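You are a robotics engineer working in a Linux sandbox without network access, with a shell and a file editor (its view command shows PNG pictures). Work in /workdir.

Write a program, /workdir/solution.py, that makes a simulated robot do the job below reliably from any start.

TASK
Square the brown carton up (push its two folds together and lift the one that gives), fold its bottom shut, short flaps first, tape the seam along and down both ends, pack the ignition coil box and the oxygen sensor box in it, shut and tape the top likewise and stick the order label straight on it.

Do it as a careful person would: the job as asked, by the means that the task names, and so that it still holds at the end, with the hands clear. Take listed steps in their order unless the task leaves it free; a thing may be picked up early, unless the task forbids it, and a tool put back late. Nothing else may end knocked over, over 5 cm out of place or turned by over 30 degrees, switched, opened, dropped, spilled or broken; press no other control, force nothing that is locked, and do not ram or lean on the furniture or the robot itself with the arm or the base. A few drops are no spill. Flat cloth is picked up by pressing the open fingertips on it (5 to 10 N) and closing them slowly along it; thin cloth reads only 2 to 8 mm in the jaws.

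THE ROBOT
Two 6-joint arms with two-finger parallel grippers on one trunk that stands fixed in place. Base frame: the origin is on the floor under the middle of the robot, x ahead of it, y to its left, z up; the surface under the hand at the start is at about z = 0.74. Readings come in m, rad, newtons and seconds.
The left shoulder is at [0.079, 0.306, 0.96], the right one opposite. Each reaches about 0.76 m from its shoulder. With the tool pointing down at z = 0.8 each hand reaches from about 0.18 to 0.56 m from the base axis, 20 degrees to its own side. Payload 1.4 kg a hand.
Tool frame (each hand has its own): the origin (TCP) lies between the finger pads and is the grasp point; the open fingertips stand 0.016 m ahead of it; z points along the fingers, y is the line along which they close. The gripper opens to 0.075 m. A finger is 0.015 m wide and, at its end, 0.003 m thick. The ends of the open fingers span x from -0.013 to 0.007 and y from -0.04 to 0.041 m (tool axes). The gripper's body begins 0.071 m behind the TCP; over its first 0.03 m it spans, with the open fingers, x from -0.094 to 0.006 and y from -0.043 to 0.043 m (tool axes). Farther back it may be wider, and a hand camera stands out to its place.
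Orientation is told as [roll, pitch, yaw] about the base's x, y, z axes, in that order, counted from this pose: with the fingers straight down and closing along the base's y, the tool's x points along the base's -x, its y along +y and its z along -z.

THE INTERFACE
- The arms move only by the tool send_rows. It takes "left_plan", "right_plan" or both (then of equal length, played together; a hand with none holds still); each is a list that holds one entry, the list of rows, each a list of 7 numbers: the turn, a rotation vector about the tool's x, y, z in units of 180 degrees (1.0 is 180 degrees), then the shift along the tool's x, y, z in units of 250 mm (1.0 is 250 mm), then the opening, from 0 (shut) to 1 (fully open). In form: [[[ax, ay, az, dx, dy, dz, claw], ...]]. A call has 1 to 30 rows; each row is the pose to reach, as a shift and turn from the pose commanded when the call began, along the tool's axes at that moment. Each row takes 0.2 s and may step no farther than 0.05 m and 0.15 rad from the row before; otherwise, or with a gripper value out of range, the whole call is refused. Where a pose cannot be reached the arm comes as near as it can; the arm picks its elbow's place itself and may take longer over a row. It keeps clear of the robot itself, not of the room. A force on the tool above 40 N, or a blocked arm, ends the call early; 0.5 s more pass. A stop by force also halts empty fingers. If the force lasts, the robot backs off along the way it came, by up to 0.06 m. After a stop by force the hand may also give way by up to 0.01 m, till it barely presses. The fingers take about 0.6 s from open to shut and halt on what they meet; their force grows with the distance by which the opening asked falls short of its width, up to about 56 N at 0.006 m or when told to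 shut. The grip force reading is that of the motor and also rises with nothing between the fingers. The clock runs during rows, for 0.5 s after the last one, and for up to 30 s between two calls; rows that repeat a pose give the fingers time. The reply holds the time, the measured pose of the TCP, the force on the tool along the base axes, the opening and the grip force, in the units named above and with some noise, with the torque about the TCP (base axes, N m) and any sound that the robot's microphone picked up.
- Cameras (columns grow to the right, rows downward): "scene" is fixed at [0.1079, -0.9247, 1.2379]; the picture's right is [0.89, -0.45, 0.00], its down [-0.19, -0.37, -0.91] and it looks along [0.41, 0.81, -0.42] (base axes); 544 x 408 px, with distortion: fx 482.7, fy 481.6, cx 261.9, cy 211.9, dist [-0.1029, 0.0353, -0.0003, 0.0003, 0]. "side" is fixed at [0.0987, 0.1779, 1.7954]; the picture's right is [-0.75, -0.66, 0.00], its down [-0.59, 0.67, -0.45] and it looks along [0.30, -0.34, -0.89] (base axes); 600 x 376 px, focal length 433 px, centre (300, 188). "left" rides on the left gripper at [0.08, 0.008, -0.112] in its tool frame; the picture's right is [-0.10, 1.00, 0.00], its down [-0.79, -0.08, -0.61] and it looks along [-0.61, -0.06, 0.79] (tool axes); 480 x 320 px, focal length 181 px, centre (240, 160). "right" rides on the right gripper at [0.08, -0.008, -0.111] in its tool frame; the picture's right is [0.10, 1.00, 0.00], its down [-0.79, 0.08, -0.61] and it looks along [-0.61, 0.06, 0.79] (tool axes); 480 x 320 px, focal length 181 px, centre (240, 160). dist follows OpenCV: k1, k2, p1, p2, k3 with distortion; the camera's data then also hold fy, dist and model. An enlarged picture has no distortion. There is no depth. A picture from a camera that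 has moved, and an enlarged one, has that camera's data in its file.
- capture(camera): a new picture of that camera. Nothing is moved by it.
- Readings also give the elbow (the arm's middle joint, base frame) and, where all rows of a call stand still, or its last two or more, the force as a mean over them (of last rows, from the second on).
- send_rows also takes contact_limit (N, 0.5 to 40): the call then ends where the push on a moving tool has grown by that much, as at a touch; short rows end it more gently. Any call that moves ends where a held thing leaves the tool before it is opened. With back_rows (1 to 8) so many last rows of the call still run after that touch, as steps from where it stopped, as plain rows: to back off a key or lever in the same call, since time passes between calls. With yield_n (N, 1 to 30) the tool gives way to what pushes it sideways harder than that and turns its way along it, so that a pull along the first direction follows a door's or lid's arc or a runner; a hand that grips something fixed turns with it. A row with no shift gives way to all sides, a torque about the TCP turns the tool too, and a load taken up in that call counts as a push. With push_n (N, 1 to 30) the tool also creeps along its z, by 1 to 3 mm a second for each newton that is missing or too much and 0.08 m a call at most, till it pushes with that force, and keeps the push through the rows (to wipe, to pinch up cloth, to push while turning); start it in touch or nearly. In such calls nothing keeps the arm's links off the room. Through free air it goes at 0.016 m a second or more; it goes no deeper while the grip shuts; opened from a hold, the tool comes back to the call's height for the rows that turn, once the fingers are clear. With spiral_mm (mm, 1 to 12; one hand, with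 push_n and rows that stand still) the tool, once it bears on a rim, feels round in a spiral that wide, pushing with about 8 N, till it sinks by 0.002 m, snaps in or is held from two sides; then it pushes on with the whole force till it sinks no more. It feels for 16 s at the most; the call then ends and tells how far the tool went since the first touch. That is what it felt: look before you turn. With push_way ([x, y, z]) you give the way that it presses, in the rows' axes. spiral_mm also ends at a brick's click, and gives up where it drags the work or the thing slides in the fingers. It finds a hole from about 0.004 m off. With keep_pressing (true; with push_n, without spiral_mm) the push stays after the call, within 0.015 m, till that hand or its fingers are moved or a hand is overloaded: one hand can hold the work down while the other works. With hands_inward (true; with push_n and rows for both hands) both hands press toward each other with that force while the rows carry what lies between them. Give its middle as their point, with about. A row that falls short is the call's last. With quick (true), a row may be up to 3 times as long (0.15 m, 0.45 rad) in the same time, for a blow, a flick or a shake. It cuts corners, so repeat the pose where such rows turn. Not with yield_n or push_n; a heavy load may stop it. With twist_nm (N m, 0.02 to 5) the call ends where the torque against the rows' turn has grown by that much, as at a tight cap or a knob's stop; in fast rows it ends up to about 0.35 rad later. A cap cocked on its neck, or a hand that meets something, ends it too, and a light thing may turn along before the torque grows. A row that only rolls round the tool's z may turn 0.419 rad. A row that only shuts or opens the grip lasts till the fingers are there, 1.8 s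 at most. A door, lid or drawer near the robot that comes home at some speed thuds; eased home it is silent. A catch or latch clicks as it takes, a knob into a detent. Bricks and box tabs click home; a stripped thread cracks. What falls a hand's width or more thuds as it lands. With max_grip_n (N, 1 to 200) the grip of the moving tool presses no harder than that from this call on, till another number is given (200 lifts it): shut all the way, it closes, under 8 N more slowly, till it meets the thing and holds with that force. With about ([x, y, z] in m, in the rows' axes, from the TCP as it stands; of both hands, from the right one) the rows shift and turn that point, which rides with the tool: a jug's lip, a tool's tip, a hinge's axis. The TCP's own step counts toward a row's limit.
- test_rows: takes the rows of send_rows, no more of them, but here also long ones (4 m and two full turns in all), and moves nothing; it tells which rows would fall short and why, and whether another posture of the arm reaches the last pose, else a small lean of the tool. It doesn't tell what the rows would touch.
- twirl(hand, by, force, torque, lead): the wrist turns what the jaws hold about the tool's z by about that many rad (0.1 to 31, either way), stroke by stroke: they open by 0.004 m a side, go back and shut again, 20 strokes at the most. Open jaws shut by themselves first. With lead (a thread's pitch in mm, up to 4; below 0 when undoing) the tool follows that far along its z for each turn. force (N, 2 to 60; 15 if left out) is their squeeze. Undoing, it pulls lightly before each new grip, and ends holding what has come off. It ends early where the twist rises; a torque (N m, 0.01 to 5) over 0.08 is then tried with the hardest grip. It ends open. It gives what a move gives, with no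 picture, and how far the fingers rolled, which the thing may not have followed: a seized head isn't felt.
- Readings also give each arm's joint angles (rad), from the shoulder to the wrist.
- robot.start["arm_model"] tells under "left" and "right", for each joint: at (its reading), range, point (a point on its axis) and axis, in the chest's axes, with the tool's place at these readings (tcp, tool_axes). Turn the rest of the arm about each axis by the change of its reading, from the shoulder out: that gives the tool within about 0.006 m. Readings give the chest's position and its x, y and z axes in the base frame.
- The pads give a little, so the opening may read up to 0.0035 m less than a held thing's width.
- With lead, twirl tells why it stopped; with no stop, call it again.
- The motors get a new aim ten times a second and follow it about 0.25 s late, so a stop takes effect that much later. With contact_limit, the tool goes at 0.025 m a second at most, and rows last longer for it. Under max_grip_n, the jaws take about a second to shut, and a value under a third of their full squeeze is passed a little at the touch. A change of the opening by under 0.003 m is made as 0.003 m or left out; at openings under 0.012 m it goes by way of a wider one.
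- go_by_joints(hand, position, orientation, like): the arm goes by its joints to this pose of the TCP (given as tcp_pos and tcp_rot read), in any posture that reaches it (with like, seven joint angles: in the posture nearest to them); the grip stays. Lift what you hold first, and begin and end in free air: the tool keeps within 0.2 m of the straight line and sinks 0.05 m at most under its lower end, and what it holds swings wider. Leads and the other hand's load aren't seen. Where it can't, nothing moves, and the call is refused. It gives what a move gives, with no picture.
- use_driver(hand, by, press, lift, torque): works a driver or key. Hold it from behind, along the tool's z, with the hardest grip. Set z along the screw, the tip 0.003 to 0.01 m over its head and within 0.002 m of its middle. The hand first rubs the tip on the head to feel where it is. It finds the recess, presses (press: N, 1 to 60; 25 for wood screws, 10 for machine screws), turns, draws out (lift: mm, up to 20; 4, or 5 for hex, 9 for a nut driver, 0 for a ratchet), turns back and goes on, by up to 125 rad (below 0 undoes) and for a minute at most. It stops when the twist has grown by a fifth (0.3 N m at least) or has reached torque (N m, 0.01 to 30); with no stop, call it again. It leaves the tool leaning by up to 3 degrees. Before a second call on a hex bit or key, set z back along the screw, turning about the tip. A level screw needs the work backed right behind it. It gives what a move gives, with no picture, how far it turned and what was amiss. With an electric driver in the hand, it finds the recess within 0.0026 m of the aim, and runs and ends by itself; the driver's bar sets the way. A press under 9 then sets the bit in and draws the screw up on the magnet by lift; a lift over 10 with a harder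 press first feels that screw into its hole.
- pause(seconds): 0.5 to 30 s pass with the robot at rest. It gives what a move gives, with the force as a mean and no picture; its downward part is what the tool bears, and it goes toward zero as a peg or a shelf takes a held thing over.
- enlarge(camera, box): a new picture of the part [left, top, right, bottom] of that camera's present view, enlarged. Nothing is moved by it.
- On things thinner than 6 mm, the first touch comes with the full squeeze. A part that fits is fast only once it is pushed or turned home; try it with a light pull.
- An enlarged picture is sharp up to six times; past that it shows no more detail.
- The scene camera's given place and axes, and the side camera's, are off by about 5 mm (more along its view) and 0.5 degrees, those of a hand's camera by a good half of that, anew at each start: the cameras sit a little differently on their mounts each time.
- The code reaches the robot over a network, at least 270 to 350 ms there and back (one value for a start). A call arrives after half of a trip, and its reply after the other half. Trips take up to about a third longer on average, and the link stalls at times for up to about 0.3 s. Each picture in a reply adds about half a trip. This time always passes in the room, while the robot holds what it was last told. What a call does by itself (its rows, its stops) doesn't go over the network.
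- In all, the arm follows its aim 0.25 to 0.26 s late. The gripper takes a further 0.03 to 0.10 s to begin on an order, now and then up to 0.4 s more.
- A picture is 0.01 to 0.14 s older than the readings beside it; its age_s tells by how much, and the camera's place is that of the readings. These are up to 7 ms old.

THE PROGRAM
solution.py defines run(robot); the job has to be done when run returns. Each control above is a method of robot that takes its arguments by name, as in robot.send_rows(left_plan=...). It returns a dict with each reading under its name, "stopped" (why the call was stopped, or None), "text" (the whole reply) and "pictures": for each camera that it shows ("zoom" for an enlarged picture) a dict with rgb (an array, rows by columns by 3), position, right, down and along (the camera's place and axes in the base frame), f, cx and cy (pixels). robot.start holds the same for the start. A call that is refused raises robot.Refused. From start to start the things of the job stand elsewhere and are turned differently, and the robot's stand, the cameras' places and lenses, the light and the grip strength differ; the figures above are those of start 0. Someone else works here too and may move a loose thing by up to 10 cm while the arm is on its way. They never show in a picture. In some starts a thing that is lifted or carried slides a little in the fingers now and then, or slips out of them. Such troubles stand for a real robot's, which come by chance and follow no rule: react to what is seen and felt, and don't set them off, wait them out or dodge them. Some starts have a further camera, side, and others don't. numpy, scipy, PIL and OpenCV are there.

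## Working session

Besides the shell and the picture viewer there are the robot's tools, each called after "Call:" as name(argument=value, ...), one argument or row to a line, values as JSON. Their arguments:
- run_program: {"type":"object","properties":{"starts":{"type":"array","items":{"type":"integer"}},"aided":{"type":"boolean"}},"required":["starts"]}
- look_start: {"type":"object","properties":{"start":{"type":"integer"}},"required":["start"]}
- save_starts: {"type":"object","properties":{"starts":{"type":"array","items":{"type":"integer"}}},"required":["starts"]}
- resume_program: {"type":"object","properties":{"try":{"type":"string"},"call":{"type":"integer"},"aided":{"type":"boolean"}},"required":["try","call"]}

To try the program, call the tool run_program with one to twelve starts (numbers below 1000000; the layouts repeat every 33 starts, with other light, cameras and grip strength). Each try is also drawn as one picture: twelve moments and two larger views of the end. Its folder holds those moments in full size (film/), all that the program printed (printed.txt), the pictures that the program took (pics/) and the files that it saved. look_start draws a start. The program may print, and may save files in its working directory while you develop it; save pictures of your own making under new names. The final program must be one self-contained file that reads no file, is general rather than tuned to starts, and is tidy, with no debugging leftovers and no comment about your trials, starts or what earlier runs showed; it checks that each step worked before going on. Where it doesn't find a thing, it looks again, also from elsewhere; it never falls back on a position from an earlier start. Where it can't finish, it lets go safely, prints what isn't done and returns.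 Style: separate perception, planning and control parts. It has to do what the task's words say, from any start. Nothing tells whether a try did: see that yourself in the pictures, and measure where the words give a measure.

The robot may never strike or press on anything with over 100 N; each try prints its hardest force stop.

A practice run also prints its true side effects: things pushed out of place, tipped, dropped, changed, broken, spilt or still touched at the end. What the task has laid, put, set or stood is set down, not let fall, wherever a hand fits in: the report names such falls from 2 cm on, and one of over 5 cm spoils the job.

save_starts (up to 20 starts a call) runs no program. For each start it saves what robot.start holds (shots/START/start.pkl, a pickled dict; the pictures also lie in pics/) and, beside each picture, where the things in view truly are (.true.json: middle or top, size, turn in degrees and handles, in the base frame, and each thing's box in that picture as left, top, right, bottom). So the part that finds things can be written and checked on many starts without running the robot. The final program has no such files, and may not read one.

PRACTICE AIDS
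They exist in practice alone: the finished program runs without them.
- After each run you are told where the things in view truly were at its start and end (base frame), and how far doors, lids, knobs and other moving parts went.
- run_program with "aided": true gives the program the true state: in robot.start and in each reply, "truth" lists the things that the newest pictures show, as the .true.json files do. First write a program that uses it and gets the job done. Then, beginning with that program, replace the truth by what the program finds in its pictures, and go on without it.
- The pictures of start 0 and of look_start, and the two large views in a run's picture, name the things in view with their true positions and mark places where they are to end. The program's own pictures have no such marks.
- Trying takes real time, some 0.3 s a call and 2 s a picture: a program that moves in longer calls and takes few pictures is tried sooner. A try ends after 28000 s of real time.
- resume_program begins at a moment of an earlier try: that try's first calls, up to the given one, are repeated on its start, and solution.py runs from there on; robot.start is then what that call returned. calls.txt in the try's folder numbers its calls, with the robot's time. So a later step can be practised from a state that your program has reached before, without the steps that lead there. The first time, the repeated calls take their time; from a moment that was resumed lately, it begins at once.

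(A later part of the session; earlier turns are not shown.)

```bash
cd /workdir && ls -la . src old/src exp tools
```

```text
.:
total 104
drwxr-xr-x 12 agent agent  4096 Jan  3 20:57 .
drwxr-xr-x 22 root  root   4096 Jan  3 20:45 ..
-rw-r--r--  1 agent agent    35 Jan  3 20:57 .gitignore
drwxr-xr-x  2 agent agent  4096 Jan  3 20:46 __pycache__
drwxr-xr-x  2 agent agent  4096 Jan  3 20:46 exp
drwxr-xr-x  4 agent agent  4096 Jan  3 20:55 old
drwxr-xr-x  2 agent agent  4096 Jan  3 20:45 pics
drwxr-xr-x 56 agent agent  4096 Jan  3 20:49 runs
drwxr-xr-x 35 agent agent  4096 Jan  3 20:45 shots
-rw-r--r--  1 agent agent 37878 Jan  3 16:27 solution.py
drwxr-xr-x  2 agent agent  4096 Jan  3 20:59 src
drwxr-xr-x  3 agent agent  4096 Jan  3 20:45 start0
drwxr-xr-x  2 agent agent  4096 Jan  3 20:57 tools
drwxr-xr-x  2 agent agent  4096 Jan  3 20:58 view

exp:
total 120
drwxr-xr-x  2 agent agent  4096 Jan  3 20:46 .
drwxr-xr-x 12 agent agent  4096 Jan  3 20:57 ..
-rw-r--r--  1 agent agent 13831 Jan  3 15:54 dev.py
-rw-r--r--  1 agent agent  1324 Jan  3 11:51 e1.py
-rw-r--r--  1 agent agent  1533 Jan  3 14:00 e10.py
-rw-r--r--  1 agent agent  1338 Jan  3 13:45 e11.py
-rw-r--r--  1 agent agent  1939 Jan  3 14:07 e12.py
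-rw-r--r--  1 agent agent  2099 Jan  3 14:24 e13.py
-rw-r--r--  1 agent agent  2760 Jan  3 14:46 e14.py
-rw-r--r--  1 agent agent  1489 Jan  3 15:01 e15.py
-rw-r--r--  1 agent agent  1270 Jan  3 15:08 e16.py
-rw-r--r--  1 agent agent  1306 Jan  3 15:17 e17.py
-rw-r--r--  1 agent agent  1607 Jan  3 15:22 e18.py
-rw-r--r--  1 agent agent   782 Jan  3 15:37 e19.py
-rw-r--r--  1 agent agent  1769 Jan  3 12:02 e2.py
-rw-r--r--  1 agent agent   483 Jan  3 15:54 e20.py
-rw-r--r--  1 agent agent  1467 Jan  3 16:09 e21.py
-rw-r--r--  1 agent agent  1514 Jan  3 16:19 e22.py
-rw-r--r--  1 agent agent  1340 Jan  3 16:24 e23.py
-rw-r--r--  1 agent agent  1961 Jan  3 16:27 e24.py
-rw-r--r--  1 agent agent  1387 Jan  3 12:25 e3.py
-rw-r--r--  1 agent agent  1782 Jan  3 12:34 e4.py
-rw-r--r--  1 agent agent  1239 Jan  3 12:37 e5.py
-rw-r--r--  1 agent agent  1783 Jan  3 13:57 e6.py
-rw-r--r--  1 agent agent   597 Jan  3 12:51 e7.py
-rw-r--r--  1 agent agent   367 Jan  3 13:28 e8.py
-rw-r--r--  1 agent agent  1650 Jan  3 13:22 e9.py

old/src:
total 36
drwxr-xr-x 2 agent agent 4096 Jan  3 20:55 .
drwxr-xr-x 4 agent agent 4096 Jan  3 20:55 ..
-rw-r--r-- 1 agent agent 5957 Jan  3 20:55 a_geom.py
-rw-r--r-- 1 agent agent 3557 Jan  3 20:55 b_plan.py
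-rw-r--r-- 1 agent agent 5087 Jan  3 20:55 c_control.py
-rw-r--r-- 1 agent agent 7485 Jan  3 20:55 d_job.py

src:
total 48
drwxr-xr-x  2 agent agent  4096 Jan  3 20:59 .
drwxr-xr-x 12 agent agent  4096 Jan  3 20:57 ..
-rw-r--r--  1 agent agent  6058 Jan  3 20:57 a_geom.py
-rw-r--r--  1 agent agent  6612 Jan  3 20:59 b_things.py
-rw-r--r--  1 agent agent 16425 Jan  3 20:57 c_vision.py
-rw-r--r--  1 agent agent  3009 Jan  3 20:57 d_plan.py

tools:
total 64
drwxr-xr-x  2 agent agent 4096 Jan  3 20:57 .
drwxr-xr-x 12 agent agent 4096 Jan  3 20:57 ..
-rwxr-xr-x  1 agent agent  108 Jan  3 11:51 build.sh
-rw-r--r--  1 agent agent 1344 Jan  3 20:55 calib.py
-rw-r--r--  1 agent agent 2950 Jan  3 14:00 dry.py
-rw-r--r--  1 agent agent 1517 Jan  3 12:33 gunsearch.py
-rw-r--r--  1 agent agent 2424 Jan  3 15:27 holdsearch.py
-rw-r--r--  1 agent agent  278 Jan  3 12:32 kin.py
-rwxr-xr-x  1 agent agent  181 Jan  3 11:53 last.sh
-rw-r--r--  1 agent agent  743 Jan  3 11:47 lay.py
-rw-r--r--  1 agent agent  775 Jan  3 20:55 lib.py
-rw-r--r--  1 agent agent  870 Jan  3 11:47 mont.py
-rw-r--r--  1 agent agent 1684 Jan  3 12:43 pinchsearch.py
-rw-r--r--  1 agent agent  731 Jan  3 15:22 plan_view.py
-rw-r--r--  1 agent agent 2277 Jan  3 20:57 survey0.py
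-rw-r--r--  1 agent agent 1356 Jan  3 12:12 util.py
```

```bash
cd /workdir && cat src/a_geom.py src/b_things.py
```

```text
import math
import numpy as np
import cv2
from scipy.spatial.transform import Rotation
from scipy.linalg import block_diag
from scipy.spatial.distance import cdist

DOWN = np.diag([-1.0, 1.0, -1.0])
X, Y, Z = np.eye(3)
rad = math.radians


def vec(*a):
    return np.array(a, float)


def unit(v):
    v = np.asarray(v, float)
    return v / np.linalg.norm(v)


def rot(axis, angle):
    return Rotation.from_rotvec(unit(axis) * angle).as_matrix()


def rotvec(R):
    return Rotation.from_matrix(R).as_rotvec()


def from_rotvec(v):
    return Rotation.from_rotvec(v).as_matrix()


def wrap(a, period=2 * math.pi):
    return (a + period / 2) % period - period / 2


def pose(R, p):
    T = np.eye(4)
    T[:3, :3] = R
    T[:3, 3] = p
    return T


def inv(T):
    return pose(T[:3, :3].T, -T[:3, :3].T @ T[:3, 3])


def apply(T, P):
    return np.asarray(P, float) @ T[:3, :3].T + T[:3, 3]


def shifted(T, d):
    return pose(T[:3, :3], T[:3, 3] + np.asarray(d, float))


def blend(A, B, s):
    R = A[:3, :3] @ from_rotvec(s * rotvec(A[:3, :3].T @ B[:3, :3]))
    return pose(R, A[:3, 3] * (1 - s) + B[:3, 3] * s)


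def gap(A, B):
    return (np.linalg.norm(A[:3, 3] - B[:3, 3]),
            np.linalg.norm(rotvec(A[:3, :3].T @ B[:3, :3])))


def tool_axes(z, x_hint):
    """Tool orientation with the fingers along z and the camera's side towards x_hint."""
    z = unit(z)
    x = unit(np.asarray(x_hint, float) - z * np.dot(x_hint, z))
    return np.column_stack([x, np.cross(z, x), z])


def from_rpy(rpy):
    return Rotation.from_euler('xyz', rpy).as_matrix() @ DOWN


def to_rpy(R):
    return Rotation.from_matrix(R @ DOWN.T).as_euler('xyz')


class Kinematics:
    """Closed-form kinematics of one arm; its measures come from the robot's own arm model."""
    USED = [0, 1, 3, 4, 5, 6]

    def __init__(self, model, chest):
        at = np.array(model['at'])[self.USED]
        point = np.array(model['point'])[self.USED] + chest
        self.range = np.array(model['range'])[self.USED]
        self.mirror = float(np.sign(model['axis'][0][2]))
        self.base = vec(point[0][0], point[0][1], point[1][2])
        self.offset = np.linalg.norm((point[1] - point[0])[:2])
        self.upper = np.linalg.norm(point[2] - point[1])
        self.fore = np.linalg.norm(point[3] - point[2])
        plane = rot(Z, self.mirror * at[0])
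        fore = plane.T @ (point[3] - point[2])
        self.fore_angle = math.atan2(fore[0], fore[2]) - at[1] - at[2]
        pitch = at[1] + at[2] + at[3]
        link = plane @ vec(math.sin(pitch), 0, math.cos(pitch))
        self.link = float(np.dot(point[4] - point[3], link))
        centre = point[3] + link * self.link
        self.tool = np.array(model['tool_axes']) @ (np.array(model['tcp']) + chest - centre)

    def chain(self, q):
        """Shoulder, elbow, wrist and wrist centre, the tool's axes and the TCP, for one posture or many."""
        q = np.asarray(q)
        yaw, pitch = self.mirror * q[..., 0], q[..., 1:4].sum(-1)
        out = np.stack([np.cos(yaw), np.sin(yaw), 0 * yaw], -1)
        points = [self.base + out * self.offset]
        for length, a in ((self.upper, q[..., 1]), (self.fore, q[..., 1] + q[..., 2] + self.fore_angle), (self.link, pitch)):
            points.append(points[-1] + length * (out * np.sin(a)[..., None] + Z * np.cos(a)[..., None]))
        wrist = Rotation.from_euler('ZYX', np.stack([yaw, pitch - math.pi, self.mirror * (math.pi / 2 - q[..., 4])], -1))
        R = wrist.as_matrix() @ DOWN @ Rotation.from_rotvec(self.mirror * q[..., 5:6] * Z).as_matrix()
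        return points, R, points[-1] + R @ self.tool

    def fk(self, q):
        return pose(*self.chain(q)[1:])

    def ik(self, T):
        """Joint angles for a tool pose, and their least distance from a limit (below 0: out of reach)."""
        R = T[:3, :3]
        w = T[:3, 3] - R @ self.tool - self.base
        yaw = math.atan2(w[1], w[0])
        c, s = math.cos(yaw), math.sin(yaw)
        M = np.array([[c, s, 0], [-s, c, 0], [0, 0, 1]]) @ R
        zx, zy, zz = M[:, 2]
        bend = math.asin(max(-1, min(1, zy)))
        pitch = math.atan2(zx, zz) % (2 * math.pi)
        x0 = vec(math.cos(pitch), 0, -math.sin(pitch))
        roll = math.atan2(-np.dot(x0, M[:, 1]), np.dot(x0, M[:, 0]))
        r = math.hypot(w[0], w[1]) - self.offset - self.link * math.sin(pitch)
        h = w[2] - self.link * math.cos(pitch)
        d = math.hypot(r, h)
        cosine = (d * d - self.upper ** 2 - self.fore ** 2) / (2 * self.upper * self.fore)
        elbow = math.acos(max(-1, min(1, cosine)))
        shoulder = math.atan2(r, h) - math.atan2(self.fore * math.sin(elbow), self.upper + self.fore * math.cos(elbow))
        q = vec(self.mirror * yaw, shoulder, elbow - self.fore_angle, 0, math.pi / 2 - self.mirror * bend, self.mirror * roll)
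        q[3] = wrap(pitch - q[1] - q[2])
        margin = min(np.min(q - self.range[:, 0]), np.min(self.range[:, 1] - q))
        if cosine > 0.95:
            margin = min(margin, 5 * (0.99 - cosine))
        return q, float(margin)

    def jacobian(self, q, at=None):
        """Rows: the shift of a point on the tool (else the TCP) and the tool's turn, for a small turn of each joint."""
        points, R, tcp = self.chain(q)
        plane = rot(Z, self.mirror * q[0])
        bend_axis = -self.mirror * plane @ rot(Y, q[1] + q[2] + q[3] - math.pi) @ X
        axes = np.array([self.mirror * Z, plane[:, 1], plane[:, 1], plane[:, 1], bend_axis, self.mirror * R[:, 2]])
        return np.hstack([np.cross(axes, (tcp if at is None else at) - [self.base, *points, points[3]]), axes]).T

    def weight(self, q):
        """The torque of the arm's own weight at each joint."""
        (shoulder, elbow, wrist, centre), R, tcp = self.chain(q)
        middles = np.array([(shoulder + elbow) / 2, (elbow + wrist) / 2, (wrist + centre) / 2, centre, tcp + R @ (-0.035, 0, -0.09)])
        forces = np.outer((1.4, 1.0, 0.45, 0.4, 0.7), -9.81 * Z)
        return np.tril(np.hstack([forces, np.cross(middles - tcp, forces)]) @ self.jacobian(q), 1).sum(0)


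TABLE = 0.74


def flat_pose(x, y, yaw, z=TABLE):
    return pose(rot(Z, yaw), (x, y, z))


class Prism:
    """A convex part of one colour: an outline in x and y, between two heights."""

    def __init__(self, outline, low, high, colour):
        ring, n = np.array(outline, float), len(outline)
        self.colour = colour
        self.corners = np.vstack([np.c_[ring, np.full(n, z)] for z in (low, high)])
        side = np.roll(ring, -1, 0) - ring
        normals = np.c_[side[:, 1], -side[:, 0], np.zeros(n)] / np.linalg.norm(side, axis=1)[:, None]
        self.normals = np.vstack([normals, -Z, Z])
        self.offsets = np.r_[(normals[:, :2] * ring).sum(1), -low, high]
        self.edges = [e for i in range(n) for e in ((i, (i + 1) % n, i, n), (n + i, n + (i + 1) % n, i, n + 1), (i, n + i, (i - 1) % n, i))]

    def hit(self, origin, rays):
        """The distance at which each ray enters the part, and the normal there."""
        slope = rays @ self.normals.T
        with np.errstate(divide='ignore', invalid='ignore'):
            t = (self.offsets - self.normals @ origin) / slope
        near = np.where(slope < 0, t, -np.inf)
        enter, leave = near.max(1), np.where(slope >= 0, t, np.inf).min(1)
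        return np.where((enter < leave) & (enter > 0), enter, np.inf), self.normals[near.argmax(1)]


def slab(x, y, z, colour):
    return Prism([(x[0], y[0]), (x[1], y[0]), (x[1], y[1]), (x[0], y[1])], *z, colour)


def disc(centre, radius, z, colour):
    a = np.arange(20) * math.pi / 10
    return Prism(np.c_[np.cos(a), np.sin(a)] * radius * 1.008 + centre[:2], *z, colour)


def both(a):
    return -a, a


class Block:
    """A box that the arms have to keep clear of."""

    def __init__(self, T, low, high):
        low, high = vec(*low), vec(*high)
        self.T, self.half = pose(T[:3, :3], apply(T, (low + high) / 2)), (high - low) / 2

    def distance(self, P):
        d = np.abs((P - self.T[:3, 3]) @ self.T[:3, :3]) - self.half
        return np.linalg.norm(np.maximum(d, 0), axis=-1) + np.minimum(d.max(-1), 0)


TRUNK_PARTS = [slab((-0.3, 0.17), both(0.43), (0.79, 0.856), 'dark'), slab((-0.09, -0.01), both(0.04), (0, 1.6), 'dark')]
TRUNK = [Block(np.eye(4), part.corners.min(0), part.corners.max(0)) for part in TRUNK_PARTS]


class Thing:
    """Parts at a place on the table; the state begins with x, y and yaw."""
    symmetry = 2 * math.pi

    def __init__(self, name, parts, state=(0, 0, 0)):
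        self.name, self.parts, self.state = name, parts, vec(*state)

    def poses(self, state):
        return [flat_pose(*state)] * len(self.parts)

    @property
    def frame(self):
        return flat_pose(*self.state[:3])

    def corners(self, state=None):
        poses = self.poses(self.state if state is None else state)
        return [apply(T, part.corners) for T, part in zip(poses, self.parts)]

    def block(self):
        P = apply(inv(self.frame), np.vstack(self.corners()))
        return Block(self.frame, P.min(0) * (1, 1, 0), P.max(0))


class Item(Thing):
    symmetry = math.pi

    def __init__(self, name, size, colour):
        super().__init__(name, [slab(both(size[0] / 2), both(size[1] / 2), (0, size[2]), colour)])
        self.size = size


ROLL, ROLLER, HANDLE = vec(0.035, 0.0075, 0.029), vec(0.1415, -0.0505, 0.029), vec(-0.055, -0.0125, 0.029)
LABEL_HEIGHT = 0.075


def tape_gun():
    return Thing('tape gun', [disc(ROLL, 0.038, (0.003, 0.055), 'red'), slab((-0.1535, -0.02), (-0.0235, -0.0015), (0.012, 0.046), 'red'),
                              disc(ROLL, 0.055, (0.005, 0.053), 'brown')])


def label_part(height):
    return slab(both(0.05), both(0.032), (height, height + 0.0004), 'white')


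def label_feeder():
    return Thing('label feeder', [label_part(LABEL_HEIGHT), slab((-0.018, 0.092), both(0.06), (0, LABEL_HEIGHT - 0.001), 'dark')])


class Leaflet(Thing):
    """A sheet that leans back from the middle of its lower edge."""
    LEAN = pose(rot(Y, rad(35)), 0)

    def __init__(self):
        super().__init__('leaflet', [slab((0, 0.001), both(0.21), (0, 0.322), 'white')])

    def poses(self, state):
        return [flat_pose(*state) @ self.LEAN]

    def block(self):
        return Block(self.frame @ self.LEAN, (0, -0.21, 0), (0.1, 0.21, 0.322))


LENGTH, WIDTH, HEIGHT, FLAP, BOARD = 0.21, 0.15, 0.101, 0.075, 0.0035


def panels(opening, first, second):
    """Poses of the four walls and of the flaps at both ends, about the middle of the tube, whose axis is z.

    The long walls run along y. In a wall's frame y points outward; in a flap's frame z runs from its crease.
    """
    across = vec(math.sin(opening), -math.cos(opening), 0) * WIDTH / 2
    folds = [-across + Y * LENGTH / 2, -across - Y * LENGTH / 2, across - Y * LENGTH / 2, across + Y * LENGTH / 2]
    walls, flaps = [], [[], []]
    for i in range(4):
        along = unit(folds[i] - folds[(i + 1) % 4])
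        out = np.cross(Z, along)
        walls.append(pose(np.column_stack([along, out, Z]), (folds[i] + folds[(i + 1) % 4]) / 2 + out * BOARD / 2))
        for end, sign, angles in ((0, 1, first), (1, -1, second)):
            c, s = math.cos(angles[i]), math.sin(angles[i])
            hinge = np.array([[sign, 0, 0], [0, c, -s], [0, sign * s, sign * c]])
            flaps[end].append(walls[i] @ pose(hinge, Z * sign * (HEIGHT / 2 - BOARD * (i % 2))))
    return walls + flaps[0] + flaps[1]


class Carton(Thing):
    """State: x, y, yaw, the tube's opening angle, and the angles of the front, right, back and left flap at work."""
    symmetry = math.pi
    LYING, BOTTOM_UP, UPRIGHT = range(3)

    def __init__(self):
        spans = [LENGTH / 2, WIDTH / 2] * 2
        walls = [slab(both(w), both(BOARD / 2), both(HEIGHT / 2 - BOARD * (i % 2)), 'brown') for i, w in enumerate(spans)]
        flaps = [slab(both(w - 0.003), both(BOARD / 2), (0, FLAP), 'brown') for w in spans]
        super().__init__('carton', walls + flaps * 2, (0, 0, 0, rad(2), 0, 0, 0, 0))
        self.stance = self.LYING

    def body(self, state):
        """The frame of the tube; the flaps at work are at its +z end."""
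        if self.stance == self.LYING:
            middle = vec(0, -WIDTH / 2 * (math.cos(state[3]) - 1), BOARD + WIDTH / 2 * math.sin(state[3]))
            return flat_pose(*state[:3]) @ pose(np.column_stack([Z, Y, -X]), middle)
        return flat_pose(*state[:3], TABLE + HEIGHT / 2 + (FLAP if self.stance == self.BOTTOM_UP else BOARD / 2))

    def poses(self, state):
        body = self.body(state)
        return [body @ T for T in panels(state[3], state[4:], [math.pi / 2 * (self.stance == self.UPRIGHT)] * 4)]
```

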